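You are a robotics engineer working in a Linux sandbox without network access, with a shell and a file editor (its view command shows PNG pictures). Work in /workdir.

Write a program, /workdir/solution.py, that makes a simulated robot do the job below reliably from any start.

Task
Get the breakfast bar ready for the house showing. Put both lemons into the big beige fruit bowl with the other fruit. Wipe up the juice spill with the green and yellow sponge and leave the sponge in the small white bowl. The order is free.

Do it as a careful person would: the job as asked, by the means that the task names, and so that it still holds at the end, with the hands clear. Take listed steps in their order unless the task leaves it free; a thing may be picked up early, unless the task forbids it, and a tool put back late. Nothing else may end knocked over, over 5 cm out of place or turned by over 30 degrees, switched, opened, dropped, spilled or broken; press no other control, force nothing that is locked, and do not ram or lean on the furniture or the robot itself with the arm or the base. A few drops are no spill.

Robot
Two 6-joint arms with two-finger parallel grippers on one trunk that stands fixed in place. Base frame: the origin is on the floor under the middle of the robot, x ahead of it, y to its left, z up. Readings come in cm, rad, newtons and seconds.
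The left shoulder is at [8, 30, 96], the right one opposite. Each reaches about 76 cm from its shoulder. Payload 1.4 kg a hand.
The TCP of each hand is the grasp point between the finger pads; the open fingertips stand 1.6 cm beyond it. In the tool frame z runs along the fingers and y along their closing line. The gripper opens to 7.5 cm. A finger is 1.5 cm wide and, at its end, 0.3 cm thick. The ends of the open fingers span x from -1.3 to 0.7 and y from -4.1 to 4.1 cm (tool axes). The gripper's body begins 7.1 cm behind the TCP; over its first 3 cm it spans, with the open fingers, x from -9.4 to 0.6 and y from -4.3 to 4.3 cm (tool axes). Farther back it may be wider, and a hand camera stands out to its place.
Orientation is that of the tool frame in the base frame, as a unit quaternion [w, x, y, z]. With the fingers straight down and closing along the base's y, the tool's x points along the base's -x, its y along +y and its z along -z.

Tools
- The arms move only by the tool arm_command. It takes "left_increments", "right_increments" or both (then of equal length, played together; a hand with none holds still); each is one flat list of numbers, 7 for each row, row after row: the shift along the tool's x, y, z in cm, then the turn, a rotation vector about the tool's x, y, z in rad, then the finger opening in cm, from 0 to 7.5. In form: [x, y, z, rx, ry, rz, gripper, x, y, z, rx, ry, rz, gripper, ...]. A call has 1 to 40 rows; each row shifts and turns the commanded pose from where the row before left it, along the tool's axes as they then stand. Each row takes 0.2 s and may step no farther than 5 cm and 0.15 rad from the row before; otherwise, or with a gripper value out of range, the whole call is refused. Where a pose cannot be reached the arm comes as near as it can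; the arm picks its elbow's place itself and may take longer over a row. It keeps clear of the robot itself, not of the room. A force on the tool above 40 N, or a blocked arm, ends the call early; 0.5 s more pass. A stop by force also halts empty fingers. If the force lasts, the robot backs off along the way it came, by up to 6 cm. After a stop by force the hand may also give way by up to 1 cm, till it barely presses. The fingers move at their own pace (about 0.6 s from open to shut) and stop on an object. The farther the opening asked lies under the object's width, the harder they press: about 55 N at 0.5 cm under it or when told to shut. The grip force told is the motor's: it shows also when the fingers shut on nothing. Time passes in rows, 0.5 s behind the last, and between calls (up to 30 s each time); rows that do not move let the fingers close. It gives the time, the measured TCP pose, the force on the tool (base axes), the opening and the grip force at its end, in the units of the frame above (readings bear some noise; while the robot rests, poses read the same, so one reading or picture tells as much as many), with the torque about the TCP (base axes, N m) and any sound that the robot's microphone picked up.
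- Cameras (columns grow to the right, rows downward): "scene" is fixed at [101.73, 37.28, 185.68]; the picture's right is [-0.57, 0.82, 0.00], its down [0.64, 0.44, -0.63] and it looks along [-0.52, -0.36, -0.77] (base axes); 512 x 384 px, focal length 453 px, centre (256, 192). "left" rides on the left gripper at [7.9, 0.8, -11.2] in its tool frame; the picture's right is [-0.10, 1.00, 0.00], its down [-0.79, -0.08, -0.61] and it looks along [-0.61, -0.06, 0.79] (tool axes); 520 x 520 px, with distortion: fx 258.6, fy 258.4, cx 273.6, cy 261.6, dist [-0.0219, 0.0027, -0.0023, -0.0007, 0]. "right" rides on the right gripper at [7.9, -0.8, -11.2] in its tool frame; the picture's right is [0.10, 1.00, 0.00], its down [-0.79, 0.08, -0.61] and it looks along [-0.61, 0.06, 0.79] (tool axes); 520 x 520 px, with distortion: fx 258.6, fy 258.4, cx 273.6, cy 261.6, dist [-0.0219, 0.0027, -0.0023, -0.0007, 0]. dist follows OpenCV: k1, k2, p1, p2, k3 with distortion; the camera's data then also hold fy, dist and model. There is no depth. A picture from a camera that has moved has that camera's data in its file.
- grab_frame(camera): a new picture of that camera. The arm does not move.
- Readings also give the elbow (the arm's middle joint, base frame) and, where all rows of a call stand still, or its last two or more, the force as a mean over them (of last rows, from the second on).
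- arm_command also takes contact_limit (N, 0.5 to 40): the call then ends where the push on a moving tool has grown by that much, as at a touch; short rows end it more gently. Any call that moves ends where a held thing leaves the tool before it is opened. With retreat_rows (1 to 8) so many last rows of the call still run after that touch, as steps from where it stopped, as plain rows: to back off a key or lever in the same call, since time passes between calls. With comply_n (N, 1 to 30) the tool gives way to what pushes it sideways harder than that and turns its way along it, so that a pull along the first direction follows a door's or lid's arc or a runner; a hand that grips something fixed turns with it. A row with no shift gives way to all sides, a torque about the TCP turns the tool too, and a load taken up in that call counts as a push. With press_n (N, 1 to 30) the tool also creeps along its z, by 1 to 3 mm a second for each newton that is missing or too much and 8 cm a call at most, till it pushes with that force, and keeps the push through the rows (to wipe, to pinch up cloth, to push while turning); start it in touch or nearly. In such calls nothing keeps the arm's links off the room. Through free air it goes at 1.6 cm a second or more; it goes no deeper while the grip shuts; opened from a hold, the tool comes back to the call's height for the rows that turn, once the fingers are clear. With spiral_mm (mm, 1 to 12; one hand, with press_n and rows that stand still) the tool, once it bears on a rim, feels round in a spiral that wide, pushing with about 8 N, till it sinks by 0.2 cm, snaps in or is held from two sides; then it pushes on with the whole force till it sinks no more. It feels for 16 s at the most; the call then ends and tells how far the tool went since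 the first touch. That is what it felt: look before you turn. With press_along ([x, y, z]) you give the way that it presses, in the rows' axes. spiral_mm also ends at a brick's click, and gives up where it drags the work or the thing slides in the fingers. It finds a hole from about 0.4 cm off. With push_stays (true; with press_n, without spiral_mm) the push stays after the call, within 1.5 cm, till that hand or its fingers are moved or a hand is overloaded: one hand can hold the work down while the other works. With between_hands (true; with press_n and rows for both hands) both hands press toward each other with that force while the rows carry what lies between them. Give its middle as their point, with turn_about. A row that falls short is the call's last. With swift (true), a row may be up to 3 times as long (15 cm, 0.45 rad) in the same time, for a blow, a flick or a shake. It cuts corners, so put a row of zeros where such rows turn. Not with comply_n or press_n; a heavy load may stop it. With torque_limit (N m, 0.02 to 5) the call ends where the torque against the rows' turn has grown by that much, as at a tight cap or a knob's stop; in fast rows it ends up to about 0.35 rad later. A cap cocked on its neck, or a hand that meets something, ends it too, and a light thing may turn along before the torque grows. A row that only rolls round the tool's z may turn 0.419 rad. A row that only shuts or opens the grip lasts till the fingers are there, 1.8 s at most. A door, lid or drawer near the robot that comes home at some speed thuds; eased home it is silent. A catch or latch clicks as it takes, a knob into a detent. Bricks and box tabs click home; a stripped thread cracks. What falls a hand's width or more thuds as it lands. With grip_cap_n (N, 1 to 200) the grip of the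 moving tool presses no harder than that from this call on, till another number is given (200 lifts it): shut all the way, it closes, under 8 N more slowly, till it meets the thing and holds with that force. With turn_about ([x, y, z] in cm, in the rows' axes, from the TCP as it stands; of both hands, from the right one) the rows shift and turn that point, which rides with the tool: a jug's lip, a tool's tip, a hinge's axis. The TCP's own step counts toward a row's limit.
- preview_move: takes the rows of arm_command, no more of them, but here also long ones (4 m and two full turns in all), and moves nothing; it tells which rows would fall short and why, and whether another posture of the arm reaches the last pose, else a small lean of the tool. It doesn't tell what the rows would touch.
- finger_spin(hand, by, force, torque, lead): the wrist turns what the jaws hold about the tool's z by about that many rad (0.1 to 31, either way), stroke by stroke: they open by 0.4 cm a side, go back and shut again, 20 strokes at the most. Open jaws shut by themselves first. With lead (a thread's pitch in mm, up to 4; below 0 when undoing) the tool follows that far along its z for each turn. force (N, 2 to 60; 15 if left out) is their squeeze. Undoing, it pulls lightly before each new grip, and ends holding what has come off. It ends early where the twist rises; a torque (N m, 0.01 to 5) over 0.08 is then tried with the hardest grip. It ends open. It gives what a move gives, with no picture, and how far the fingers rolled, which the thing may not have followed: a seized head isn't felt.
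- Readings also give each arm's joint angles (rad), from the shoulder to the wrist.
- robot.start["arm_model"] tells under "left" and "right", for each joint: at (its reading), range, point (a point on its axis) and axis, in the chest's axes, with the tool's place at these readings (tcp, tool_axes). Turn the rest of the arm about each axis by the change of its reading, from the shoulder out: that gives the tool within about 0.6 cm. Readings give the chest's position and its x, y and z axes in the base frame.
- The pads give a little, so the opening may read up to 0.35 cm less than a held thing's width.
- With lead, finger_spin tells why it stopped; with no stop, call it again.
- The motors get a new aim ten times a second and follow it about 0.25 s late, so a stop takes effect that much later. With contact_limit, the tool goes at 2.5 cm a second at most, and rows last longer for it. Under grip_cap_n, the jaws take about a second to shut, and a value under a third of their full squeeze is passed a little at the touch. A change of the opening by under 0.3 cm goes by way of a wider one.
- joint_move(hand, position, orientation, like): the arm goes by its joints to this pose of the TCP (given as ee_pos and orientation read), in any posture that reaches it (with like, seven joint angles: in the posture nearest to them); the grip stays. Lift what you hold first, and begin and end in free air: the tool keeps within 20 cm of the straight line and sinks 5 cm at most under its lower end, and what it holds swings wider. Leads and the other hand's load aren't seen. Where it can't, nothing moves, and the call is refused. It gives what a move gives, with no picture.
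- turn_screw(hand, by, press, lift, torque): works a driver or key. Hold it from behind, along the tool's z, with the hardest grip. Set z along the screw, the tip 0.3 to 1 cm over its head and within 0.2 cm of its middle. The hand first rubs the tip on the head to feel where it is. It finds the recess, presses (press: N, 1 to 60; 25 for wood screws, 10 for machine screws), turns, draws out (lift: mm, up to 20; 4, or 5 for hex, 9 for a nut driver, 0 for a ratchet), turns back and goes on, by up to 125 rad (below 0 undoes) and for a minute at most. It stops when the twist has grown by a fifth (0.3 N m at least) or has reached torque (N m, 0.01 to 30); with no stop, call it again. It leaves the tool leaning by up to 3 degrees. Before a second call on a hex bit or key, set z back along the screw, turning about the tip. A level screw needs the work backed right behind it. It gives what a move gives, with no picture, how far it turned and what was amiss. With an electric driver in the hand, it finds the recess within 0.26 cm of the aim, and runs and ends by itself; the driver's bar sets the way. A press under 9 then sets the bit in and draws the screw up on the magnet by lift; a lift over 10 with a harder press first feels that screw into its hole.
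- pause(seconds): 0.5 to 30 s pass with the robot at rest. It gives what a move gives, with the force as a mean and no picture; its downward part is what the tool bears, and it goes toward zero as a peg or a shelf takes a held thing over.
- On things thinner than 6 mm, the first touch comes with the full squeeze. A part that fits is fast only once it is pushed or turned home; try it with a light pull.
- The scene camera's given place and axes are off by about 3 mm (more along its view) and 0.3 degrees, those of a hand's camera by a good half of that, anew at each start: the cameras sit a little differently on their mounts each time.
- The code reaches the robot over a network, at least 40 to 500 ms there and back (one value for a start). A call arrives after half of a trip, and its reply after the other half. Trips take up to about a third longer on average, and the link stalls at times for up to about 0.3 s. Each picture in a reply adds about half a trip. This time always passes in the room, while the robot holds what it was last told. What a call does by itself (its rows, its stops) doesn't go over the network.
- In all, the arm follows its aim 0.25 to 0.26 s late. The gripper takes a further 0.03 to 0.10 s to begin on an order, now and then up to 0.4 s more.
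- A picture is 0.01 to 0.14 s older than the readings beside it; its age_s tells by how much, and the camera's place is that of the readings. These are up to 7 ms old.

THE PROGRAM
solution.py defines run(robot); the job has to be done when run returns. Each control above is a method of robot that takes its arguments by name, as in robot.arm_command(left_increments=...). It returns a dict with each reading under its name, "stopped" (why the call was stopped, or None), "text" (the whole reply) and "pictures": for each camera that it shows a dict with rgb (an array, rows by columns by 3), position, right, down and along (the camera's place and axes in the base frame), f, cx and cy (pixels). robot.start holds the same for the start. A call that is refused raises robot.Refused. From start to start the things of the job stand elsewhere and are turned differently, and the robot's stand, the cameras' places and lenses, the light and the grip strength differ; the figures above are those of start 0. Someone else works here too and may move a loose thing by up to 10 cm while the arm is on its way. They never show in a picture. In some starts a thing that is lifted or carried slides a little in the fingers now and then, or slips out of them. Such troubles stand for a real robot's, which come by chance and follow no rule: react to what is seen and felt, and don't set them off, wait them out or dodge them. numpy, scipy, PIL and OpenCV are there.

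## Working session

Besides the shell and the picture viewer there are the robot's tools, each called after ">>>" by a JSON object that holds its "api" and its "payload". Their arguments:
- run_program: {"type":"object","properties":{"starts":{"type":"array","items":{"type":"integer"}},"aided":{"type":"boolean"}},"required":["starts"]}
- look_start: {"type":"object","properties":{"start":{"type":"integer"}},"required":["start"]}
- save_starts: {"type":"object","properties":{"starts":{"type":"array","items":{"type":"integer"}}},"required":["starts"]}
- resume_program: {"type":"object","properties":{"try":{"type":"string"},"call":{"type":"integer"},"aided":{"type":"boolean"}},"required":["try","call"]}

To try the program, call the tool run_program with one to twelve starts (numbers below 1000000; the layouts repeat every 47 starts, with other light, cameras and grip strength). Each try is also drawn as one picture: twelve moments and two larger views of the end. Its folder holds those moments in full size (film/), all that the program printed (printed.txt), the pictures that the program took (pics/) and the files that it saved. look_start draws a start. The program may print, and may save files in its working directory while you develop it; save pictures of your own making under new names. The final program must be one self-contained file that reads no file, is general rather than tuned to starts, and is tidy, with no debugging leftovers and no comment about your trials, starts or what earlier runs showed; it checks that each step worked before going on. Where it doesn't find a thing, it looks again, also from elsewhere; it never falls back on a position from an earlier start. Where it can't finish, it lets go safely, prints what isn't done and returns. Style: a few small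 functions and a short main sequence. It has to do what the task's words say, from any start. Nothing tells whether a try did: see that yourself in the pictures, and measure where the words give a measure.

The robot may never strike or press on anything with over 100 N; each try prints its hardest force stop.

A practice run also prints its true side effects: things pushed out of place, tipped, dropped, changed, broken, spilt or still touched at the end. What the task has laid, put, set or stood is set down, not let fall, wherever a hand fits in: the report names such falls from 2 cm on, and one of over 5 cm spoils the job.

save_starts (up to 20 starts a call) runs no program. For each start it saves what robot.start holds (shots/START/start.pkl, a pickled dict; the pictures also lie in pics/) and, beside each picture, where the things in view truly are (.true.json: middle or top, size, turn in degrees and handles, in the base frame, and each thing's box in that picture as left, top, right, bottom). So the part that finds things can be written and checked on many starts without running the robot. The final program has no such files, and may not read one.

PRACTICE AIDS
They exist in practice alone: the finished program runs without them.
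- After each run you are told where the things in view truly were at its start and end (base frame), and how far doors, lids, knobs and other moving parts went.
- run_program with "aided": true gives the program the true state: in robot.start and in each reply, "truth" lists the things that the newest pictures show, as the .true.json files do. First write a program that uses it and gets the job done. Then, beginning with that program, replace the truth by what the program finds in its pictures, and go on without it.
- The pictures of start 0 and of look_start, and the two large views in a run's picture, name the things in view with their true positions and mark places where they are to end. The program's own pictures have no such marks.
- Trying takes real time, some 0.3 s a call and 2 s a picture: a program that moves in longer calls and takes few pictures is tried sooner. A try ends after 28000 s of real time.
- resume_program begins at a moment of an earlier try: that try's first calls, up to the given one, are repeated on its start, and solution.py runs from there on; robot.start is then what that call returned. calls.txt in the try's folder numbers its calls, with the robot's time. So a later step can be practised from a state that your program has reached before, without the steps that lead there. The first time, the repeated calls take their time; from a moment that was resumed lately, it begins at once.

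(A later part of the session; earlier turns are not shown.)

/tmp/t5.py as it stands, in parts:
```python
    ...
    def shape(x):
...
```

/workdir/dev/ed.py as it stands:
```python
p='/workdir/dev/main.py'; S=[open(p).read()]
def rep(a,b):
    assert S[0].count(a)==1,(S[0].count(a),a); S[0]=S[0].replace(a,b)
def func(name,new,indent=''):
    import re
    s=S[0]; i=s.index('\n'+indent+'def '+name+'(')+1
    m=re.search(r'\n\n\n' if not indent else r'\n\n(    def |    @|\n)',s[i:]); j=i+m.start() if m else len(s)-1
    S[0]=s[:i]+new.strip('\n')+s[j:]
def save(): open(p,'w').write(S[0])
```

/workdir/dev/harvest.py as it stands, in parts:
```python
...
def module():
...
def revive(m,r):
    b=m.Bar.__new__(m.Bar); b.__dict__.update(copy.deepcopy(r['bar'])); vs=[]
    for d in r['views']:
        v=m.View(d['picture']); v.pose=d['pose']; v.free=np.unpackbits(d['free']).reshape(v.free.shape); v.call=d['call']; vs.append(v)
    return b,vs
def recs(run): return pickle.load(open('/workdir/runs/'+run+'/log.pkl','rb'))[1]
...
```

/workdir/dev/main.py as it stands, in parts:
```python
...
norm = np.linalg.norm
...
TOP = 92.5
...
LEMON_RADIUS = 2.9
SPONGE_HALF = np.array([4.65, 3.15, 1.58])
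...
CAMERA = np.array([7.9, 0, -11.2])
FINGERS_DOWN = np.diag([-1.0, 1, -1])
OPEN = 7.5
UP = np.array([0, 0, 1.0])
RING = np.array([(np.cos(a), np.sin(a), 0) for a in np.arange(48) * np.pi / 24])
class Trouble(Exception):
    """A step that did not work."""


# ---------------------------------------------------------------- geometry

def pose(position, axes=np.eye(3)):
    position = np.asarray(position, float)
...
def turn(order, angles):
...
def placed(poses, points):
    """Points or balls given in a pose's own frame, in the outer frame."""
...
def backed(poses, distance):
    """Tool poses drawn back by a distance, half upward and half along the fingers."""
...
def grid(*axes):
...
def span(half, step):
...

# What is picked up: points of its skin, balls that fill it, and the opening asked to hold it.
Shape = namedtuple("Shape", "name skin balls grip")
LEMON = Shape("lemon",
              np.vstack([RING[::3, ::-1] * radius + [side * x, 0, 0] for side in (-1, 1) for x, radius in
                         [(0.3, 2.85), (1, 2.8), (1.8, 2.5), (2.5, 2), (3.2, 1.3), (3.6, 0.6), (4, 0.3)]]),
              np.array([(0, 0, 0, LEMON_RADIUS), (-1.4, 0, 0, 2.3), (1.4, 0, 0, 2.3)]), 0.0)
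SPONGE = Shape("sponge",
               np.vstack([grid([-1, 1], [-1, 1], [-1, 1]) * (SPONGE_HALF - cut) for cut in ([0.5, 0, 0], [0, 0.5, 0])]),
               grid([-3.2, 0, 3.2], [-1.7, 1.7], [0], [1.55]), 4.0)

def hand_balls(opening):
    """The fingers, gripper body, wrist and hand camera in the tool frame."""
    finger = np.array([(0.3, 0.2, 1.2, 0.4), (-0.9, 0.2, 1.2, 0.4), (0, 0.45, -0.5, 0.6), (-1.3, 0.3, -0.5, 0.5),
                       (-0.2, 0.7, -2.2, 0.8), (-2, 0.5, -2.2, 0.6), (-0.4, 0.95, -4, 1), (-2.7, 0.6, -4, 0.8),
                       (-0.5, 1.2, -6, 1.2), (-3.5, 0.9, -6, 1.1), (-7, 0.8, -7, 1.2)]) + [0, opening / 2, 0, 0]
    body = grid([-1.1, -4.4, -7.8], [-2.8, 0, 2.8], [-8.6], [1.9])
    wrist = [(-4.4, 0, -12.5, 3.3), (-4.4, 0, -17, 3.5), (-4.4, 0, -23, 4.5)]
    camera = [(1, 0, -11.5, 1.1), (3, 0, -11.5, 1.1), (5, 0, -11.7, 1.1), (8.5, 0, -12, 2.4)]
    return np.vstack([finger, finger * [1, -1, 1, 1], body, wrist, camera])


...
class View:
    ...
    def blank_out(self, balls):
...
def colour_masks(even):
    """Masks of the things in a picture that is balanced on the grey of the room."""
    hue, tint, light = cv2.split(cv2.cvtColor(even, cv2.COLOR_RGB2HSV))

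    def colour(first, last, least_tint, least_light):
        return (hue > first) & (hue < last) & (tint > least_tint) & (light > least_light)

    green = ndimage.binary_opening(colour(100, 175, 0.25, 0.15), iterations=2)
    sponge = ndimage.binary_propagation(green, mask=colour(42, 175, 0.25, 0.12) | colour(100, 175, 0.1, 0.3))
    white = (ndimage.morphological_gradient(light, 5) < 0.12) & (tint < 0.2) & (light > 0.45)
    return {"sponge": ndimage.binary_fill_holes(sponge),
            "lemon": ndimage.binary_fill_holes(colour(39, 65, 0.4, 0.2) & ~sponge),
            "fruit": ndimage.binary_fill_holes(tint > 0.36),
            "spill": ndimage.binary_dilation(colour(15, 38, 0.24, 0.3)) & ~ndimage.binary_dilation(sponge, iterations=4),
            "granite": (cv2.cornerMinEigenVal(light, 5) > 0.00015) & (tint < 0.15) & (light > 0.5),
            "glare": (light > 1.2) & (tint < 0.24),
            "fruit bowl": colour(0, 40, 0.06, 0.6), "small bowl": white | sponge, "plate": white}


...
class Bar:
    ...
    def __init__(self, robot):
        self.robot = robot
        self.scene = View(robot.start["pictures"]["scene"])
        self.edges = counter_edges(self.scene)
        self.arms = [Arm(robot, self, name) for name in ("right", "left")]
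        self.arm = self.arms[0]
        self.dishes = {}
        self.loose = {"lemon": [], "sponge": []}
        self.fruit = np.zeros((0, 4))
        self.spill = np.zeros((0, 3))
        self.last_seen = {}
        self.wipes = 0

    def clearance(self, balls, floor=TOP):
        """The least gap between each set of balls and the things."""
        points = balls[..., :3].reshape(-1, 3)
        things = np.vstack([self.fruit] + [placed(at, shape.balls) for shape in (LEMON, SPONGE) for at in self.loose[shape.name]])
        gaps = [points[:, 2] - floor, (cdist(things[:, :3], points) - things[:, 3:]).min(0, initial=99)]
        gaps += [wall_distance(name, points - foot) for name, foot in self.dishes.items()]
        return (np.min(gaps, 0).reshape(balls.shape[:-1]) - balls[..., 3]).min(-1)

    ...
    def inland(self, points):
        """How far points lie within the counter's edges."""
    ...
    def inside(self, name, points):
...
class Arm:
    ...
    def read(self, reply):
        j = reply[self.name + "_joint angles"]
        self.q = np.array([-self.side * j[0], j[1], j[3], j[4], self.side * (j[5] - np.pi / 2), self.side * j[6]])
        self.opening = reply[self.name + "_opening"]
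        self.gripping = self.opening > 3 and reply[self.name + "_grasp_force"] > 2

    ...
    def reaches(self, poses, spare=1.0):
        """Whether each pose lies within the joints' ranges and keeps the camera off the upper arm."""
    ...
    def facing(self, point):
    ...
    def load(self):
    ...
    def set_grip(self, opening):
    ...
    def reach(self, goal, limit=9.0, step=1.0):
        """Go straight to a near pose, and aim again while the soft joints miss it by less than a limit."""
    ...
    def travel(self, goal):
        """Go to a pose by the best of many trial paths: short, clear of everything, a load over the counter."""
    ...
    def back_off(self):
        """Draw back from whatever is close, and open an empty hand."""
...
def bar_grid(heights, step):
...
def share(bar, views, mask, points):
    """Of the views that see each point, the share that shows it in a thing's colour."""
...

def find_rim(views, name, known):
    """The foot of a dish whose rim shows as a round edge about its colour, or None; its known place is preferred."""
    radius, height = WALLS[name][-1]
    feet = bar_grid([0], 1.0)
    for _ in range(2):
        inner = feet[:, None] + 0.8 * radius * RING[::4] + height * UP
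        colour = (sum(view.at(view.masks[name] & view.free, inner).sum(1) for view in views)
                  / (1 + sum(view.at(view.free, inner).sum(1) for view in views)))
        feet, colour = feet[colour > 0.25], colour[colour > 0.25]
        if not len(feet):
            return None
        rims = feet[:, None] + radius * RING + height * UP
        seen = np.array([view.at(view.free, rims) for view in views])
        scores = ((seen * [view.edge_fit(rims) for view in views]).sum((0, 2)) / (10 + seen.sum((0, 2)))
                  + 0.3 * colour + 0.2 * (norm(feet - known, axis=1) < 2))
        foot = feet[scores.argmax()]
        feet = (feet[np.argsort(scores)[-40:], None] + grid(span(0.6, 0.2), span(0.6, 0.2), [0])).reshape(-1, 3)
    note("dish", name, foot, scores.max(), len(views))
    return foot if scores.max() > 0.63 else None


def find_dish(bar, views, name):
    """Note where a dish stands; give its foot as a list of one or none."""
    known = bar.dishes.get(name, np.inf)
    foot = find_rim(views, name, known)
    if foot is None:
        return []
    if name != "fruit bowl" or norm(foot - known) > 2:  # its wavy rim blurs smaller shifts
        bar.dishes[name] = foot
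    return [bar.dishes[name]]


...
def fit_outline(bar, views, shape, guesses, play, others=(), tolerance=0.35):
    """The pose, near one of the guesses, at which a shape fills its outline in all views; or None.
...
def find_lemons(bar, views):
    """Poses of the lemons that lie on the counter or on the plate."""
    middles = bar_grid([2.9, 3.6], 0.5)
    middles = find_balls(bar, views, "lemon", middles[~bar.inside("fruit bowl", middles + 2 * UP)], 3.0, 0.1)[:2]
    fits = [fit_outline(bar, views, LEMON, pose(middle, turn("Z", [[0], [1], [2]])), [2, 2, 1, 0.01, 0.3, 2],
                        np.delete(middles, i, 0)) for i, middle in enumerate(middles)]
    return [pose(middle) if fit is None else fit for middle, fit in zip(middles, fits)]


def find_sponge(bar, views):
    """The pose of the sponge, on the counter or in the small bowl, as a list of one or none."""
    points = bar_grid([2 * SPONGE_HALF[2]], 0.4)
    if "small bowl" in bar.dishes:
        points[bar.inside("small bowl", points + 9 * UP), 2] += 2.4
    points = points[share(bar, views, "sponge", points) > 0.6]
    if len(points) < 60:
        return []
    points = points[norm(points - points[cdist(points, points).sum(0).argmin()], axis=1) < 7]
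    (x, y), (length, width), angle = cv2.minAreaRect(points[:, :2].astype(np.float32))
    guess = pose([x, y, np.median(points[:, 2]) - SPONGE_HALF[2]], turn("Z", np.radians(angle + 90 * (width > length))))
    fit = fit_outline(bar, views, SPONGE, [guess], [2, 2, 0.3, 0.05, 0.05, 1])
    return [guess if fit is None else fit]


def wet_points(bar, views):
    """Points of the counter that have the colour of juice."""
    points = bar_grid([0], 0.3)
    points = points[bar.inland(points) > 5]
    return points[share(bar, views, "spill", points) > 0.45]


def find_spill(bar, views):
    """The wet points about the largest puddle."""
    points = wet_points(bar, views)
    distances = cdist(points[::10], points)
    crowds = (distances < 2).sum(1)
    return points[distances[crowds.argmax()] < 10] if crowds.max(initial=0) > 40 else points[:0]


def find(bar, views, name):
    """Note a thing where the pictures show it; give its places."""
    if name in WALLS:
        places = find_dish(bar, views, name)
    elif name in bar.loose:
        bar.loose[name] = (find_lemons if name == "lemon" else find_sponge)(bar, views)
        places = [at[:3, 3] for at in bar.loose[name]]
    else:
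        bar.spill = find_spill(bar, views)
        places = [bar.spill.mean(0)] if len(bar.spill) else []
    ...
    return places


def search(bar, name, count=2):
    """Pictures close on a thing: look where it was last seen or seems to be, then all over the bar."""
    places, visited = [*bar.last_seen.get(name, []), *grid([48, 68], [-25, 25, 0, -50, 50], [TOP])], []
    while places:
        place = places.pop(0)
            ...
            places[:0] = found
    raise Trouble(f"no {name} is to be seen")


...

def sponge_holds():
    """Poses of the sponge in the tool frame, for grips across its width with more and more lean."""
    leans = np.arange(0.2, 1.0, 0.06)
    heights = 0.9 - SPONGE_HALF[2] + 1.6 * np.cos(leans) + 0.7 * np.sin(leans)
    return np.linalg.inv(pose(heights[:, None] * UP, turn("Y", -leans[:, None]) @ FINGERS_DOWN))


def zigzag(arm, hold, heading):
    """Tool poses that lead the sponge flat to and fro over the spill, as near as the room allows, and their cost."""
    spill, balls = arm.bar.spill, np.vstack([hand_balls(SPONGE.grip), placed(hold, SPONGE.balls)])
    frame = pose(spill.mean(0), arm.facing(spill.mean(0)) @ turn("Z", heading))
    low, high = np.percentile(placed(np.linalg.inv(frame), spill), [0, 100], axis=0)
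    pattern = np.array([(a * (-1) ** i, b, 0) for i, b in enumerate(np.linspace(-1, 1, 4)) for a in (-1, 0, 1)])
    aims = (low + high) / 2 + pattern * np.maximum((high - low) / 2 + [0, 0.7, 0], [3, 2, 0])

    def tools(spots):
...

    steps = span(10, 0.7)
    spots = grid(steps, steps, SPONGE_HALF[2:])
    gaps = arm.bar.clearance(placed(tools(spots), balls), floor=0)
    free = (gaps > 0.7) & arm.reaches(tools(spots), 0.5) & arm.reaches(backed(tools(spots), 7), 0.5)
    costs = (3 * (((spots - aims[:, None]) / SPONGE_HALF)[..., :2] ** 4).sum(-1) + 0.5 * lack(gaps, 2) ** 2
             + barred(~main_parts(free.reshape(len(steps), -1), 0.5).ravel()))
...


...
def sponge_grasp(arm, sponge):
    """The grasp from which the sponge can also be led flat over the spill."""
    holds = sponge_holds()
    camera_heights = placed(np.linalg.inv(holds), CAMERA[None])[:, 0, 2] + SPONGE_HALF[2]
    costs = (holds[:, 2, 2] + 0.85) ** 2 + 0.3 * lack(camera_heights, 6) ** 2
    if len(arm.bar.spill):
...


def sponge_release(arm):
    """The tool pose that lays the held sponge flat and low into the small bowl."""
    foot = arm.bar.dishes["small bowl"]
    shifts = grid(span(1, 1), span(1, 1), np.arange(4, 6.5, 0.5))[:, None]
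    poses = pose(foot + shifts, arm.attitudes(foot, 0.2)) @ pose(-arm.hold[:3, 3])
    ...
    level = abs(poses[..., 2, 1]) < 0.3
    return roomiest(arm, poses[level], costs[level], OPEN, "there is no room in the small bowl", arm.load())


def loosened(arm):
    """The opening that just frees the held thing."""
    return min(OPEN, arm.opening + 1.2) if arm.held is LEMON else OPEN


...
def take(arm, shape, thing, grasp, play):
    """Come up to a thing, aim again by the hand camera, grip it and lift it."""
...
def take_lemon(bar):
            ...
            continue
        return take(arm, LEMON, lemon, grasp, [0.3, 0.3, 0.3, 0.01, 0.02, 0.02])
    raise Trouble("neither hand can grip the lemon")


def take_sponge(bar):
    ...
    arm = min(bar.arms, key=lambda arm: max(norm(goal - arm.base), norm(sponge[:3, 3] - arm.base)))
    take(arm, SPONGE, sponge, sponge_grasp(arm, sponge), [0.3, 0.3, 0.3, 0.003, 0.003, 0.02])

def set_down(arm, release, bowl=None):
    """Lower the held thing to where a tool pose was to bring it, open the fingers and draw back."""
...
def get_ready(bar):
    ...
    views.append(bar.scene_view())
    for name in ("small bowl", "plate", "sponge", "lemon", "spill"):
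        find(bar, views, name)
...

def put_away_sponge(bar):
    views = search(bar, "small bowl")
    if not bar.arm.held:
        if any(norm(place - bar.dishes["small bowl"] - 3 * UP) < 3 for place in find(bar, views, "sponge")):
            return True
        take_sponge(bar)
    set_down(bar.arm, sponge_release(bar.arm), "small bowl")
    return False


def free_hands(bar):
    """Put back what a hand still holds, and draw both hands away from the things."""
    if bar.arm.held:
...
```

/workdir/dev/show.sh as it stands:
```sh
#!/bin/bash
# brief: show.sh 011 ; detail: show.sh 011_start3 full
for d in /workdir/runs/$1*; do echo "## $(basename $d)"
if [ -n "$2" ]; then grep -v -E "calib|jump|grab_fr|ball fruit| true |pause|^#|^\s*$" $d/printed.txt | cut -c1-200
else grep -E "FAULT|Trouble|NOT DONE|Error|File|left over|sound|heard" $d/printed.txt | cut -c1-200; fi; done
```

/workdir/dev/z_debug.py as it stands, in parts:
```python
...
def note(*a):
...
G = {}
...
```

View /tmp/m.png

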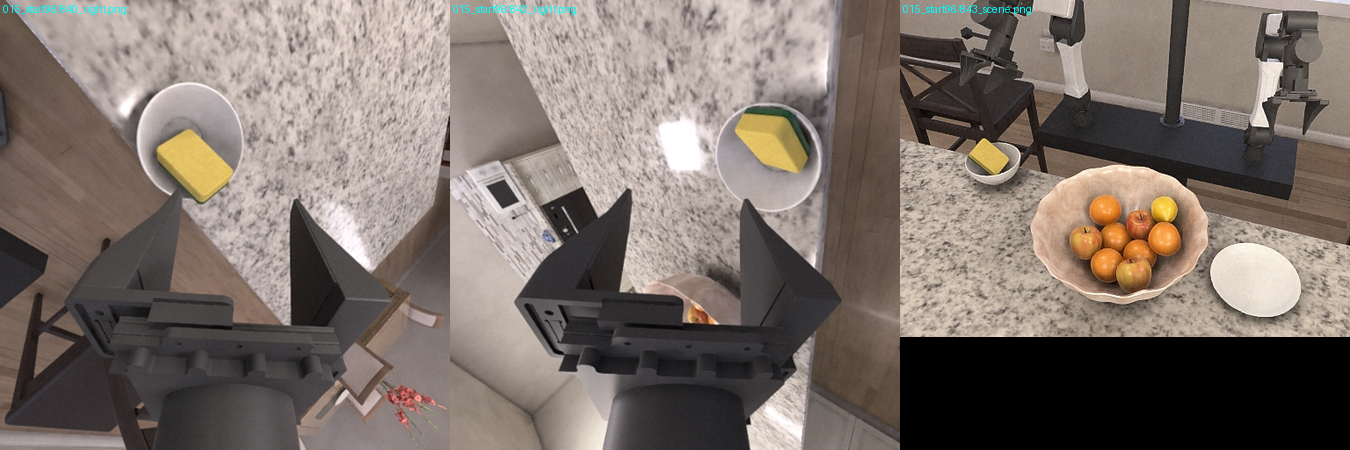

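```bash
cd /workdir; cp dev/main.py dev/old/main_015.py; python - <<'E'
import sys; sys.path.insert(0,'dev')
from ed import *
rep('''    """A step that did not work."""
''','''    """A step that did not work."""


class Missing(Trouble):
    """A thing that is nowhere to be seen."""
''')
i=S[0].index('# What is picked up'); j=S[0].index('def hand_balls')
S[0]=S[0][:i]+'''# What is picked up: its half sizes, points of its skin, balls that fill it, and the opening asked to hold it.
Shape = namedtuple("Shape", "name half skin balls grip")


def lemon_shape():
    profile = [(0.3, 2.85), (1, 2.8), (1.8, 2.5), (2.5, 2), (3.2, 1.3), (3.6, 0.6), (4, 0.3)]
    skin = np.vstack([RING[::3, ::-1] * radius + [side * x, 0, 0] for side in (-1, 1) for x, radius in profile])
    return Shape("lemon", skin.max(0), skin, np.array([(0, 0, 0, LEMON_RADIUS), (-1.4, 0, 0, 2.3), (1.4, 0, 0, 2.3)]), 0.0)


def sponge_shape(half):
    skin = np.vstack([grid([-1, 1], [-1, 1], [-1, 1]) * (half - cut) for cut in ([0.5, 0, 0], [0, 0.5, 0])])
    balls = grid(*(np.linspace(1.45 - size, size - 1.45, round(size / 1.55)) for size in half), [1.55])
    return Shape("sponge", half, skin, balls, 2 * half[1] - 1.6)


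'''+S[0][j:]
rep('''    sponge = ndimage.binary_propagation(green, mask=colour(42, 175, 0.25, 0.12) | colour(100, 175, 0.1, 0.3))
''','''    sponge = ndimage.binary_propagation(green, mask=colour(42, 175, 0.25, 0.12) | colour(100, 175, 0.1, 0.3))
    yellow = ndimage.binary_opening(colour(42, 175, 0.35, 0.2))
''')
rep('{"sponge": ndimage.binary_fill_holes(sponge),','{"sponge": ndimage.binary_fill_holes(sponge | yellow),')
rep('~ndimage.binary_dilation(sponge, iterations=4)','~ndimage.binary_dilation(yellow, iterations=4)')
rep('"small bowl": white | sponge,','"small bowl": white | sponge | yellow,')
rep('''        self.loose = {"lemon": [], "sponge": []}
''','''        self.shapes = {"lemon": lemon_shape(), "sponge": sponge_shape(SPONGE_HALF)}
        self.loose = {"lemon": [], "sponge": []}
''')
rep("[placed(at, shape.balls) for shape in (LEMON, SPONGE) for at in self.loose[shape.name]]","[placed(at, self.shapes[name].balls) for name in self.loose for at in self.loose[name]]")
rep("self.gripping = self.opening > 3 and","self.gripping = self.opening > 1 and")
rep("fit_outline(bar, views, LEMON, pose",'fit_outline(bar, views, lemon_shape(), pose')
func('find_sponge','''
def find_sponge(bar, views):
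    """The pose of the sponge, on whichever side it lies on the counter or in the small bowl, as a list of one or none."""
    points = bar_grid([2 * SPONGE_HALF[2]], 0.4)
    if "small bowl" in bar.dishes:
        points[bar.inside("small bowl", points + 9 * UP), 2] += 2.4
    for lemon in bar.loose["lemon"]:
        points = points[norm(points - lemon[:3, 3], axis=1) > 6]
    points = densest(points[(share(bar, views, "sponge", points) > 0.6) & (bar.inland(points) > -3)], 7, 50)
    if not len(points):
        return []
    (x, y), (length, width), angle = cv2.minAreaRect(points[:, :2].astype(np.float32))
    sides = turn("ZXZ", [(np.radians(angle + 90 * (width > length)), *tip) for tip in [(0, 0), (1.57, 0), (1.57, 1.57)]])
    guesses = pose(grid([x], [y], np.median(points[:, 2]) - 2 * SPONGE_HALF[2] + SPONGE_HALF[::-1]), sides)
    fit = fit_outline(bar, views, sponge_shape(SPONGE_HALF), guesses, [2, 2, 1, 0.1, 0.1, 0.5])
    fit = guesses[0] if fit is None else fit
    upward = abs(fit[2, :3]).argmax()
    order = [*np.delete([0, 1, 2], upward), upward]
    along, up = fit[:3, order[0]], fit[:3, upward] * np.sign(fit[2, upward])
    bar.shapes["sponge"] = sponge_shape(SPONGE_HALF[order])
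    return [pose(fit[:3, 3], np.array([along, np.cross(up, along), up]).T)]
''')
rep('''def find_rim(views, name, known):''','''def densest(points, radius, least):
    """The points within a radius of where they lie densest; none if fewer than the least crowd there."""
    distances = cdist(points[::10], points)
    crowds = (distances < 2.5).sum(1)
    return points[distances[crowds.argmax()] < radius] if crowds.max(initial=0) >= least else points[:0]


def find_rim(views, name, feet, known):''')
rep('''    feet = bar_grid([0], 1.0)
    for _ in range(2):''','''    for _ in range(2):''')
rep('''def find_dish(bar, views, name):
    """Note where a dish stands; give its foot as a list of one or none."""
    known = bar.dishes.get(name, np.inf)
    foot = find_rim(views, name, known)
''','''def find_dish(bar, views, name, within=np.inf):
    """Note where a dish stands, within a distance of its known place; give its foot as a list of one or none."""
    feet, known = bar_grid([0], 1.0), bar.dishes.get(name, np.inf)
    foot = find_rim(views, name, feet[norm(feet - known, axis=1) <= within], known)
''')
i=S[0].index('def find_spill'); j=S[0].index('def find(')
S[0]=S[0][:i]+S[0][j:]
rep("bar.spill = find_spill(bar, views)","bar.spill = densest(wet_points(bar, views), 12, 60)")
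rep('''    places, visited = [*bar.last_seen.get(name, []), *grid([48, 68], [-25, 25, 0, -50, 50], [TOP])], []
''','''    elsewhere = sorted(grid([48, 68], span(50, 25), [TOP]), key=lambda point: norm(point - bar.arm.base))
    places, visited = [*bar.last_seen.get(name, []), *elsewhere], []
''')
rep('raise Trouble(f"no {name} is to be seen")','raise Missing(f"no {name} is to be seen")')
rep('''def sponge_holds():''','''def sponge_holds(half):''')
rep("heights = 0.9 - SPONGE_HALF[2] + 1.6","heights = half[2] - 2.25 + 1.6")
rep('''    spill, balls = arm.bar.spill, np.vstack([hand_balls(SPONGE.grip), placed(hold, SPONGE.balls)])
''','''    spill, sponge = arm.bar.spill, arm.bar.shapes["sponge"]
    balls = np.vstack([hand_balls(sponge.grip), placed(hold, sponge.balls)])
''')
rep('''    pattern = np.array([(a * (-1) ** i, b, 0) for i, b in enumerate(np.linspace(-1, 1, 4)) for a in (-1, 0, 1)])
    aims = (low + high) / 2 + pattern * np.maximum((high - low) / 2 + [0, 0.7, 0], [3, 2, 0])
''','''    size = np.maximum((high - low) / 2 + [0, 0.7, 0], [3, 2, 0])
    lanes = np.linspace(-1, 1, 2 + int(1.4 * size[1] / sponge.half[1]))
    aims = (low + high) / 2 + size * [(end * (-1) ** i, lane, 0) for i, lane in enumerate(lanes) for end in (-1, 0, 1)]
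''')
rep("grid(steps, steps, SPONGE_HALF[2:])","grid(steps, steps, sponge.half[2:])")
rep("/ SPONGE_HALF)[..., :2] ** 4)","/ sponge.half)[..., :2] ** 4)")
rep('''    holds = sponge_holds()
    camera_heights = placed(np.linalg.inv(holds), CAMERA[None])[:, 0, 2] + SPONGE_HALF[2]
''','''    half = arm.bar.shapes["sponge"].half
    holds = sponge_holds(half)
    camera_heights = placed(np.linalg.inv(holds), CAMERA[None])[:, 0, 2] + half[2]
''')
rep("np.arange(4, 6.5, 0.5))","arm.held.half[2] + np.arange(2.4, 5, 0.5))")
rep('''def loosened(arm):
    """The opening that just frees the held thing."""
    return min(OPEN, arm.opening + 1.2) if arm.held is LEMON else OPEN
''','''def loosened(arm):
    """The opening that just frees the held thing."""
    return min(OPEN, arm.opening + (1.2 if arm.held.name == "lemon" else 3.5))
''')
rep('costs[level], OPEN, "there is no room in the small bowl"','costs[level], loosened(arm), "there is no room in the small bowl"')
rep('''find_dish(bar, views, name)
        if norm(bar.dishes[name] - foot) > 1.3 or (name == needed and not places):
            bar.last_seen[name] = [bar.dishes[name]]
''','''find_dish(bar, views, name, within=13)
        if norm(bar.dishes[name] - foot) > 1.3 or (name == needed and not places):
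            bar.last_seen[name] = places
''')
rep("take(arm, LEMON, lemon,",'take(arm, bar.shapes["lemon"], lemon,')
rep("take(arm, SPONGE, sponge,",'take(arm, bar.shapes["sponge"], sponge,')
rep('("small bowl", "plate", "sponge", "lemon", "spill")','("small bowl", "plate", "lemon", "sponge", "spill")')
func('put_away_sponge','''
def put_away_sponge(bar):
    if not bar.arm.held:
        places = find(bar, search(bar, "small bowl"), "sponge")
        if any(norm(place - bar.dishes["small bowl"] - 4 * UP) < 2.5 for place in places):
            return True
        take_sponge(bar)
    elif not bar.last_seen["small bowl"]:
        search(bar, "small bowl")
    set_down(bar.arm, sponge_release(bar.arm), "small bowl")
    return False
''')
func('persist','''
def persist(bar, step, rounds=12):
    """Repeat a step till it is done; after trouble the working hand first backs off."""
    troubled = False
    while rounds > 0:
        rounds -= 1
        try:
            note("=====", step.__name__)
            if troubled:
                troubled = False
                with suppress(Trouble):
                    bar.arm.back_off()
            if step(bar):
                return True
        except (Trouble, bar.robot.Refused, ValueError, LookupError, cv2.error) as trouble:
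            print("Trouble:", trouble)
            note("" if isinstance(trouble, Trouble) else __import__("traceback").format_exc())
            troubled = True
            rounds -= 4 if isinstance(trouble, Missing) else 0
    return False
''')
save()
E
grep -n -E "\bSPONGE\b|\bLEMON\b" dev/main.py
sed -i "s/    b=m.Bar.__new__(m.Bar); b.__dict__.update(copy.deepcopy(r\['bar'\])); vs=\[\]/&; b.shapes={'lemon':m.lemon_shape(),'sponge':m.sponge_shape(m.SPONGE_HALF)}/" dev/harvest.py
cat > /tmp/s.py <<'E'
import sys; sys.path.insert(0,'/workdir/dev')
from harvest import *
import glob,os,time
m=module()
N=[]; m.note=lambda *a: N.append(a)
for d in sorted(glob.glob('/workdir/runs/'+sys.argv[1]+'*')):
    run=os.path.basename(d)
    if not os.path.exists(d+'/log.pkl'): continue
    R=recs(run); out=[]
    for i,r in enumerate([r for r in R if r['fn']=='find_sponge']):
        b,vs=revive(m,r); N.clear()
        if i==0: b.loose['lemon']=[x for x in R if x['fn']=='find_lemons'][0]['result']
        t=time.time(); s=m.find_sponge(b,vs); o=r['result']
        if s and o: out.append("d%.1f tilt%.2f/%.2f h%.1f r%.2f"%(m.norm((s[0]-o[0])[:3,3]),np.arccos(s[0][2,2]),np.arccos(o[0][2,2]),b.shapes['sponge'].half[2],N[-1][5][1]))
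        else: out.append(str((len(s),len(o))))
    print(run[4:],' | '.join(out),flush=True)
E
timeout 500 python /tmp/s.py 014 > /tmp/a.txt & timeout 500 python /tmp/s.py '01[35]' > /tmp/b.txt; wait; cat /tmp/a.txt /tmp/b.txt
```

```text
start55 d0.1 tilt0.09/0.06 h1.6 r0.12 | d0.0 tilt0.03/0.02 h1.6 r0.08 | d0.0 tilt0.17/0.18 h1.6 r0.24
start56 d0.0 tilt0.01/0.02 h1.6 r0.10 | d0.0 tilt0.02/0.02 h1.6 r0.10 | d0.0 tilt0.12/0.12 h1.6 r0.10
start57 d0.0 tilt0.04/0.04 h1.6 r0.10 | d0.0 tilt0.03/0.01 h1.6 r0.12 | d0.0 tilt0.06/0.05 h1.6 r0.11
start59 d0.0 tilt0.04/0.05 h1.6 r0.11 | d0.0 tilt0.03/0.04 h1.6 r0.12 | d0.1 tilt0.05/0.06 h1.6 r0.13
start63 d0.0 tilt0.04/0.04 h1.6 r0.11 | d0.0 tilt0.02/0.01 h1.6 r0.10 | d47.7 tilt0.00/0.05 h1.6 r0.36
start64 d0.0 tilt0.03/0.04 h1.6 r0.10 | d0.0 tilt0.00/0.01 h1.6 r0.08 | d0.1 tilt0.13/0.09 h1.6 r0.13
start65 d0.0 tilt0.03/0.04 h1.6 r0.10 | d0.0 tilt0.06/0.05 h1.6 r0.10 | d0.0 tilt0.06/0.07 h1.6 r0.13
start66 d0.0 tilt0.02/0.01 h1.6 r0.10 | d0.0 tilt0.02/0.01 h1.6 r0.12 | d0.0 tilt0.05/0.06 h1.6 r0.11
start94 d0.0 tilt0.02/0.01 h1.6 r0.13 | d0.0 tilt0.06/0.06 h1.6 r0.10 | d0.0 tilt0.03/0.03 h1.6 r0.14
start97 d0.0 tilt0.01/0.01 h1.6 r0.10 | d0.0 tilt0.03/0.03 h1.6 r0.11 | d0.0 tilt0.11/0.10 h1.6 r0.13
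start48 d0.0 tilt0.01/0.01 h1.6 r0.13 | d0.1 tilt0.00/0.00 h1.6 r0.11 | d0.1 tilt0.16/0.13 h1.6 r0.10
start49 d0.0 tilt0.25/0.25 h1.6 r0.21 | d0.1 tilt0.03/0.02 h1.6 r0.09 | d0.0 tilt0.03/0.03 h1.6 r0.10
start51 d0.0 tilt0.09/0.07 h1.6 r0.13 | d0.0 tilt0.02/0.05 h1.6 r0.11 | d0.0 tilt0.02/0.02 h1.6 r0.11
start53 d0.0 tilt0.03/0.02 h1.6 r0.09 | d0.0 tilt0.03/0.03 h1.6 r0.08 | d0.0 tilt0.05/0.04 h1.6 r0.08
start54 d0.0 tilt0.04/0.03 h1.6 r0.12 | d0.0 tilt0.03/0.02 h1.6 r0.09 | d0.0 tilt0.05/0.04 h1.6 r0.08
start61 d0.1 tilt0.06/0.03 h1.6 r0.12 | d0.0 tilt0.02/0.00 h1.6 r0.08 | d0.0 tilt0.11/0.11 h1.6 r0.12
start101 d0.0 tilt0.00/0.00 h1.6 r0.87 | d0.0 tilt0.02/0.01 h1.6 r0.10 | d0.0 tilt0.05/0.10 h1.6 r0.11
start103 d0.0 tilt0.01/0.01 h1.6 r0.09 | d0.0 tilt0.02/0.01 h1.6 r0.08 | d0.0 tilt0.09/0.12 h1.6 r0.33 | d0.0 tilt0.61/0.61 h1.6 r0.09 | d0.0 tilt0.04/0.03 h1.6 r0.11
start106 d0.0 tilt0.06/0.06 h1.6 r0.10 | d0.0 tilt0.03/0.01 h1.6 r0.10 | d47.1 tilt0.66/0.09 h4.7 r0.24
start95 d0.0 tilt0.02/0.01 h1.6 r0.12 | d0.0 tilt0.03/0.03 h1.6 r0.09 | d0.1 tilt0.04/0.03 h1.6 r0.09 | d0.0 tilt0.02/0.02 h1.6 r0.10 | d0.1 tilt0.18/0.15 h1.6 r0.12
start99 d0.0 tilt0.01/0.01 h1.6 r0.09 | d0.1 tilt0.04/0.03 h1.6 r0.10 | d0.0 tilt0.09/0.09 h1.6 r0.08 | d0.0 tilt0.01/0.01 h1.6 r0.10 | d0.0 tilt0.06/0.05 h1.6 r0.10
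```

```bash
cd /workdir; python - <<'E'
import sys; sys.path.insert(0,'dev')
from ed import *
func('find_sponge','''
def find_sponge(bar, views):
    """The pose of the sponge, on whichever side it lies on the counter or in the small bowl, as a list of one or none."""
    for view in views:
        view.blank_out(np.vstack([bar.fruit] + [[*lemon[:3, 3], 4.2] for lemon in bar.loose["lemon"]]))
    points = bar_grid([2 * SPONGE_HALF[2]], 0.4)
    points = points[(bar.inland(points) > -3) & ~bar.inside("fruit bowl", points + UP)]
    if "small bowl" in bar.dishes:
        points[bar.inside("small bowl", points + 9 * UP), 2] += 2.4
    points = densest(points[share(bar, views, "sponge", points) > 0.6], 7, 50)
    if not len(points):
        return []
    (x, y), (length, width), angle = cv2.minAreaRect(points[:, :2].astype(np.float32))
    sides = turn("ZXZ", grid([np.radians(angle + 90 * (width > length))], [0, np.pi / 2], [0, 1, 2]))
    guesses = pose(grid([x], [y], np.median(points[:, 2]) + (abs(sides[:, 2]) - 2 * UP) @ SPONGE_HALF), sides)
    fit = fit_outline(bar, views, sponge_shape(SPONGE_HALF), guesses, [2, 2, 1, 0.1, 0.1, 0.5])
    sponge, bar.shapes["sponge"] = upright(guesses[0] if fit is None else fit)
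    return [sponge]


def upright(sponge):
    """The sponge's pose and shape, with its axes renamed so that z points up."""
    upward = abs(sponge[2, :3]).argmax()
    order = [*np.delete([0, 1, 2], upward), upward]
    along, up = sponge[:3, order[0]], sponge[:3, upward] * np.sign(sponge[2, upward])
    return pose(sponge[:3, 3], np.array([along, np.cross(up, along), up]).T), sponge_shape(SPONGE_HALF[order])
''')
save()
E
timeout 500 python /tmp/s.py '014_start6' > /tmp/a.txt & timeout 500 python /tmp/s.py '015' > /tmp/b.txt; wait; cat /tmp/a.txt /tmp/b.txt
cat > dev/y_side.py <<'E'


# ---- skip lemons; first lay the sponge on its side or upside down by rolling the hand and letting go
def put_away_lemons(bar): return True
_take_sponge = take_sponge
def take_sponge(bar):
    _take_sponge(bar)
    if 'tossed' in G: return
    G['tossed'] = 1; arm = bar.arm
    i = int(np.sum(arm.robot.start['pictures']['scene']['rgb'])) % 2
    p = arm.taken_at[:3, 3] + [2, 0, 0]
    best = None
    for h in (3.5, 5, 7, 9, 12):
        A = arm.facing(p) @ turn("YXZ", grid(-np.arange(0, 1.9, .1), span(1.2, .2), span(2, .1))) @ FINGERS_DOWN
        P = pose([p[0], p[1], TOP + h], A) @ pose(-arm.hold[:3, 3])
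        P = P[arm.reaches(P)]; P = P[bar.clearance(placed(P, np.vstack([hand_balls(7.5), arm.load()]))) > 0.1]
        S = P @ arm.hold; c = abs(S[:, 2, 2] + 0.6 * i) + abs(S[:, 2, 0]) + 0.03 * h
        if len(c) and (best is None or c.min() < best[0]): best = c.min(), P[c.argmin()]
    print('FAULT toss', i, best[0], (best[1] @ arm.hold)[2])
    arm.travel(pose(4 * UP) @ best[1]); arm.reach(best[1]); arm.held = None; arm.set_grip(OPEN); arm.reach(backed(best[1], 8))
    bar.last_seen['sponge'] = [p]
    raise Trouble('tossed')
E
cat dev/main.py dev/z_debug.py dev/y_side.py > solution.py
```

```text
start63 d0.0 tilt0.04/0.04 h1.6 r0.11 | d0.0 tilt0.02/0.01 h1.6 r0.09 | d0.0 tilt0.06/0.05 h1.6 r0.12
start64 d0.0 tilt0.04/0.04 h1.6 r0.10 | d0.0 tilt0.01/0.01 h1.6 r0.09 | d0.0 tilt0.09/0.09 h1.6 r0.13
start65 d0.0 tilt0.03/0.04 h1.6 r0.10 | d0.0 tilt0.06/0.05 h1.6 r0.10 | d0.0 tilt0.06/0.07 h1.6 r0.13
start66 d0.0 tilt0.03/0.01 h1.6 r0.10 | d0.1 tilt0.07/0.01 h1.6 r0.13 | d0.0 tilt0.06/0.06 h1.6 r0.11
start101 d0.0 tilt0.00/0.00 h1.6 r0.88 | d0.0 tilt0.02/0.01 h1.6 r0.10 | d0.0 tilt0.10/0.10 h1.6 r0.11
start103 d0.0 tilt0.01/0.01 h1.6 r0.09 | d0.0 tilt0.01/0.01 h1.6 r0.08 | d0.0 tilt0.09/0.12 h1.6 r0.33 | d0.0 tilt0.61/0.61 h1.6 r0.09 | d0.0 tilt0.04/0.03 h1.6 r0.11
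start106 d0.0 tilt0.06/0.06 h1.6 r0.10 | d0.0 tilt0.03/0.01 h1.6 r0.10 | d0.7 tilt0.45/0.09 h1.6 r0.12
start95 d0.0 tilt0.02/0.01 h1.6 r0.12 | d0.0 tilt0.03/0.03 h1.6 r0.09 | d0.1 tilt0.02/0.03 h1.6 r0.09 | d0.0 tilt0.04/0.02 h1.6 r0.11 | d0.0 tilt0.15/0.15 h1.6 r0.12
start99 d0.0 tilt0.01/0.01 h1.6 r0.09 | d0.0 tilt0.07/0.03 h1.6 r0.11 | d0.0 tilt0.09/0.09 h1.6 r0.08 | d0.0 tilt0.01/0.01 h1.6 r0.10 | d0.0 tilt0.06/0.05 h1.6 r0.10
```

>>> {"api": "run_program", "payload": {"starts": [49,56,96,53], "aided": true}}

```text
start 49: the program ran to its end; ended at 194 s after 80 calls; force stops 0; side effects: none; picture: runs/016_start49/film.png
truly, at the start (base frame, cm): lemon middle [55.2, 38.7, 96.2], turned 63.0 degrees; fruit bowl middle [67.0, 6.0, 100.5], turned 90.0 degrees; lemon middle [64.5, 36.8, 95.8], turned 140.0 degrees; sponge middle [46.5, -19.4, 94.1]; cereal bowl middle [48.4, -38.2, 95.9], turned 13.0 degrees; side plate middle [61.0, 36.0, 93.5], turned 90.0 degrees; orange middle [59.2, -0.5, 101.8], turned 22.0 degrees
truly, at the end (base frame, cm): lemon middle [55.2, 38.7, 96.2], turned 63.0 degrees; fruit bowl middle [67.0, 6.0, 100.5], turned 90.0 degrees; lemon middle [64.5, 36.8, 95.8], turned 140.0 degrees; sponge middle [48.5, -38.2, 96.5]; cereal bowl middle [48.4, -38.2, 95.9], turned 13.0 degrees; side plate middle [61.0, 36.0, 93.5], turned 90.0 degrees; orange middle [62.8, 15.1, 101.6], turned -53.0 degrees; apple middle [59.3, 8.7, 100.0], turned -152.0 degrees

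start 56: the program ran to its end; ended at 281 s after 119 calls; force stops 0; side effects: none; picture: runs/016_start56/film.png
truly, at the start (base frame, cm): lemon middle [50.2, 33.7, 96.2], turned 63.0 degrees; fruit bowl middle [62.0, 1.0, 100.5], turned 90.0 degrees; lemon middle [59.5, 31.8, 95.8], turned 140.0 degrees; sponge middle [48.9, -25.3, 94.1]; cereal bowl middle [47.9, -48.3, 95.9], turned 119.0 degrees; side plate middle [56.0, 31.0, 93.5], turned 90.0 degrees; orange middle [54.2, -5.5, 101.8], turned 22.0 degrees; orange middle [58.5, -1.5, 97.5], turned 132.0 degrees; apple middle [62.9, -6.9, 99.6], turned -100.0 degrees; apple middle [54.3, 3.7, 100.0], turned -152.0 degrees; orange middle [60.9, 5.4, 97.7], turned 90.0 degrees; orange middle [65.8, -0.6, 97.6], turned 167.0 degrees
truly, at the end (base frame, cm): lemon middle [50.2, 33.7, 96.2], turned 63.0 degrees; fruit bowl middle [60.9, 2.3, 100.5], turned 74.0 degrees; lemon middle [59.5, 31.8, 95.8], turned 140.0 degrees; sponge middle [48.3, -48.4, 96.6]; cereal bowl middle [47.9, -48.3, 95.9], turned 119.0 degrees; side plate middle [56.0, 31.0, 93.5], turned 90.0 degrees; orange middle [59.4, 12.1, 101.6], turned -70.0 degrees; apple middle [54.3, 7.0, 100.0], turned -168.0 degrees; orange middle [51.5, -1.8, 101.7], turned 6.0 degrees; apple middle [59.6, -5.6, 99.6], turned -116.0 degrees; orange middle [61.1, 6.8, 97.7], turned 74.0 degrees

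start 96: the program ran to its end; ended at 206 s after 85 calls; force stops 0; side effects: none; picture: runs/016_start96/film.png
truly, at the start (base frame, cm): lemon middle [55.2, 38.7, 96.2], turned 63.0 degrees; fruit bowl middle [67.0, 6.0, 100.5], turned 90.0 degrees; lemon middle [64.5, 36.8, 95.8], turned 140.0 degrees; sponge middle [46.5, -19.4, 94.1]; cereal bowl middle [48.4, -38.2, 95.9], turned 13.0 degrees; side plate middle [61.0, 36.0, 93.5], turned 90.0 degrees; orange middle [59.2, -0.5, 101.8], turned 22.0 degrees
truly, at the end (base frame, cm): lemon middle [55.2, 38.7, 96.2], turned 63.0 degrees; fruit bowl middle [67.0, 6.0, 100.5], turned 90.0 degrees; lemon middle [64.5, 36.8, 95.8], turned 140.0 degrees; sponge middle [48.2, -38.3, 96.6]; cereal bowl middle [48.4, -38.2, 95.9], turned 13.0 degrees; side plate middle [61.0, 36.0, 93.5], turned 90.0 degrees; orange middle [62.8, 15.1, 101.6], turned -53.0 degrees; apple middle [59.3, 8.7, 100.0], turned -152.0 degrees

start 53: the program ran to its end; ended at 1010 s after 343 calls; force stops 0; side effects: sponge was dropped, not set down; sponge was laid on the spill, not wiped over it; picture: runs/016_start53/film.png
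truly, at the start (base frame, cm): lemon middle [55.2, 43.7, 96.2], turned 63.0 degrees; fruit bowl middle [67.0, 11.0, 100.5], turned 90.0 degrees; lemon middle [64.5, 41.8, 95.8], turned 140.0 degrees; sponge middle [50.2, -23.1, 94.1]; cereal bowl middle [58.9, -42.7, 95.9], turned -134.0 degrees; side plate middle [61.0, 41.0, 93.5], turned 90.0 degrees
truly, at the end (base frame, cm): lemon middle [55.2, 43.7, 96.2], turned 63.0 degrees; fruit bowl middle [67.0, 11.0, 100.5], turned 90.0 degrees; lemon middle [64.5, 41.8, 95.8], turned 140.0 degrees; sponge middle [70.1, -29.9, 94.1]; cereal bowl middle [58.9, -42.7, 95.9], turned -134.0 degrees; side plate middle [61.0, 41.0, 93.5], turned 90.0 degrees; orange middle [62.8, 20.1, 101.6], turned -53.0 degrees; apple middle [59.3, 13.7, 100.0], turned -152.0 degrees; orange middle [65.9, 15.4, 97.7], turned 90.0 degrees; orange middle [59.2, 4.5, 101.8], turned 22.0 degrees
```

```bash
cd /workdir; dev/show.sh 016 | uniq -c | cut -c5-170; for s in 56 53; do dev/show.sh 016_start$s full | awk '/FAULT toss/{f=1} f' | grep -v -E "look|dish small|=====" | cut -c1-150 | head -22; echo; done
```

```text
  1 ## 016_start49
  1 Trouble: stopped in row 2 (right hand): the held thing left the tool; the commanded pose is now the measured one
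  1     left over 0 0 0
  1 ## 016_start53
  1 FAULT toss 0 0.23264030116999657 [ 0.01 -1.   -0.01 99.5 ]
  1 Trouble: tossed
  1 #53 r n=14 t=140.6 [51.0, -37.39, 118.16] F[1.0, 1.8, 0.9] o=7.5 g=0.1  heard: thud
 23 Trouble: there is no way to grip the sponge
  1 NOT DONE: spill wiped up
  1 NOT DONE: sponge in the small bowl
  1 ## 016_start56
  1 FAULT toss 0 0.23843572576377348 [ 0.01 -1.   -0.02 99.5 ]
  1 Trouble: tossed
  1     left over 0 0 0
  1 ## 016_start96
  2 Trouble: stopped in row 2 (right hand): the held thing left the tool; the commanded pose is now the measured one
  1 Trouble: stopped in row 8 (right hand): the held thing left the tool; the commanded pose is now the measured one
  1     left over 0 0 0
FAULT toss 0 0.23843572576377348 [ 0.01 -1.   -0.02 99.5 ]
Trouble: tossed
    spill 708 [array([ 61.76, -24.78,  92.5 ])] [ 8.1 11.4  0. ]
    fit sponge [ 51.83 -31.38  94.15] [-0.89  0.45 -0.  ] 274 [0.05 0.09 0.15] [-1.09  0.15  0.07 -0.01  0.    0.  ]
    plan 0.38 0.38 [ 51.82 -31.38  95.13] y [0.45 0.89 0.01] z [ 0.61 -0.3  -0.74] gap 1.11
    dish fruit bowl [60.8  2.4 92.5] 1.02 2
    fit sponge [ 51.82 -31.37  94.14] [-0.89  0.46 -0.  ] 221 [0.03 0.06 0.13] [ 0.   -0.   -0.01 -0.   -0.   -0.01]
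    fit sponge [ 51.83 -31.38  94.17] [-0.9   0.44  0.01] 235 [0.05 0.08 0.11] [-0.01  0.    0.03  0.   -0.01  0.02]
    strokes 0.75 0.26 [-0.52  0.86  0.  ] [[1.3,-4.9],[2.9,-4.8],[3.7,-3.5],[4.1,0.0],[1.1,-1.8],[-1.9,-3.6],[-4.1,-0.0],[-1.1,1.8],[1.7,2.6],[-1.6,4.
    fit sponge [ 60.6  -30.91 102.16] [ 0.83  0.55 -0.  ] 216 [0.04 0.07 0.19] [-0.01  0.08 -0.01  0.    0.02  0.06]
    hold [ 0.78 -0.    0.52] [0.79 0.08 0.52]
    dish fruit bowl [60.8  2.4 92.5] 0.97 2
    left over 0 0 0
    plan 0.98 0.98 [ 48.25 -48.21  97.4 ] y [ 0.98  0.21 -0.  ] z [ 0.14 -0.67 -0.72] gap 1.18
    fit sponge [ 47.78 -44.86 103.82] [ 0.21 -0.98 -0.03] 216 [0.04 0.08 0.13] [-0.04  0.05 -0.19 -0.02  0.04 -0.01]
    hold [ 0.79 -0.    0.52] [0.95 0.05 0.61]
    dish fruit bowl [60.6  2.6 92.5] 1.07 2
    dish fruit bowl [60.8  2.4 92.5] 1.06 1
    fit sponge [ 48.26 -48.18  96.69] [-0.21  0.98 -0.  ] 231 [0.06 0.12 0.21] [-0.11  0.1   0.21 -0.07  0.    0.02]
Done: both lemons in the fruit bowl
Done: spill wiped up
Done: sponge in the small bowl

FAULT toss 0 0.23264030116999657 [ 0.01 -1.   -0.01 99.5 ]
Trouble: tossed
    spill 722 [array([ 66.34, -14.12,  92.5 ])] [ 8.1 12.6  0. ]
    fit sponge [ 70.07 -28.81  93.88] [-0.42  0.9   0.03] 175 [0.08 0.13 0.33] [-1.74 -1.49 -0.2   0.19 -0.03 -0.02]
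    fit sponge [ 69.8  -28.63  94.17] [-0.41  0.91  0.05] 295 [0.09 0.16 0.27] [-1.82 -0.78  0.09  0.05 -0.05  0.01]
Trouble: there is no way to grip the sponge
    spill 718 [array([ 66.36, -14.15,  92.5 ])] [ 8.1 12.6  0. ]
    fit sponge [ 69.81 -28.65  94.14] [-0.4   0.91  0.12] 270 [0.09 0.17 0.27] [-1.48 -0.7   0.06  0.04 -0.12 -0.05]
Trouble: there is no way to grip the sponge
    spill 722 [array([ 66.36, -14.19,  92.5 ])] [ 8.1 12.6  0. ]
    fit sponge [ 69.81 -28.62  94.11] [-0.42  0.91  0.04] 269 [0.1  0.16 0.3 ] [-1.68 -0.8   0.03  0.22 -0.04  0.01]
Trouble: there is no way to grip the sponge
    spill 721 [array([ 66.34, -14.16,  92.5 ])] [ 8.1 12.6  0. ]
    fit sponge [ 69.94 -28.62  94.16] [-0.44  0.89  0.1 ] 268 [0.11 0.14 0.27] [-1.35 -0.93  0.08  0.04 -0.1   0.04]
Trouble: there is no way to grip the sponge
    spill 726 [array([ 66.34, -14.14,  92.5 ])] [ 8.1 12.6  0. ]
    fit sponge [ 69.67 -28.77  93.97] [-0.47  0.88  0.09] 272 [0.07 0.12 0.22] [-1.39 -0.62 -0.11  0.02 -0.09  0.07]
Trouble: there is no way to grip the sponge
    spill 730 [array([ 66.36, -14.18,  92.5 ])] [ 8.1 12.6  0. ]
    fit sponge [ 69.66 -28.8   93.96] [-0.47  0.88  0.08] 266 [0.07 0.12 0.23] [-1.53 -0.67 -0.12 -0.   -0.08  0.08]
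Trouble: there is no way to grip the sponge
    spill 719 [array([ 66.35, -14.14,  92.5 ])] [ 8.1 12.6  0. ]
```

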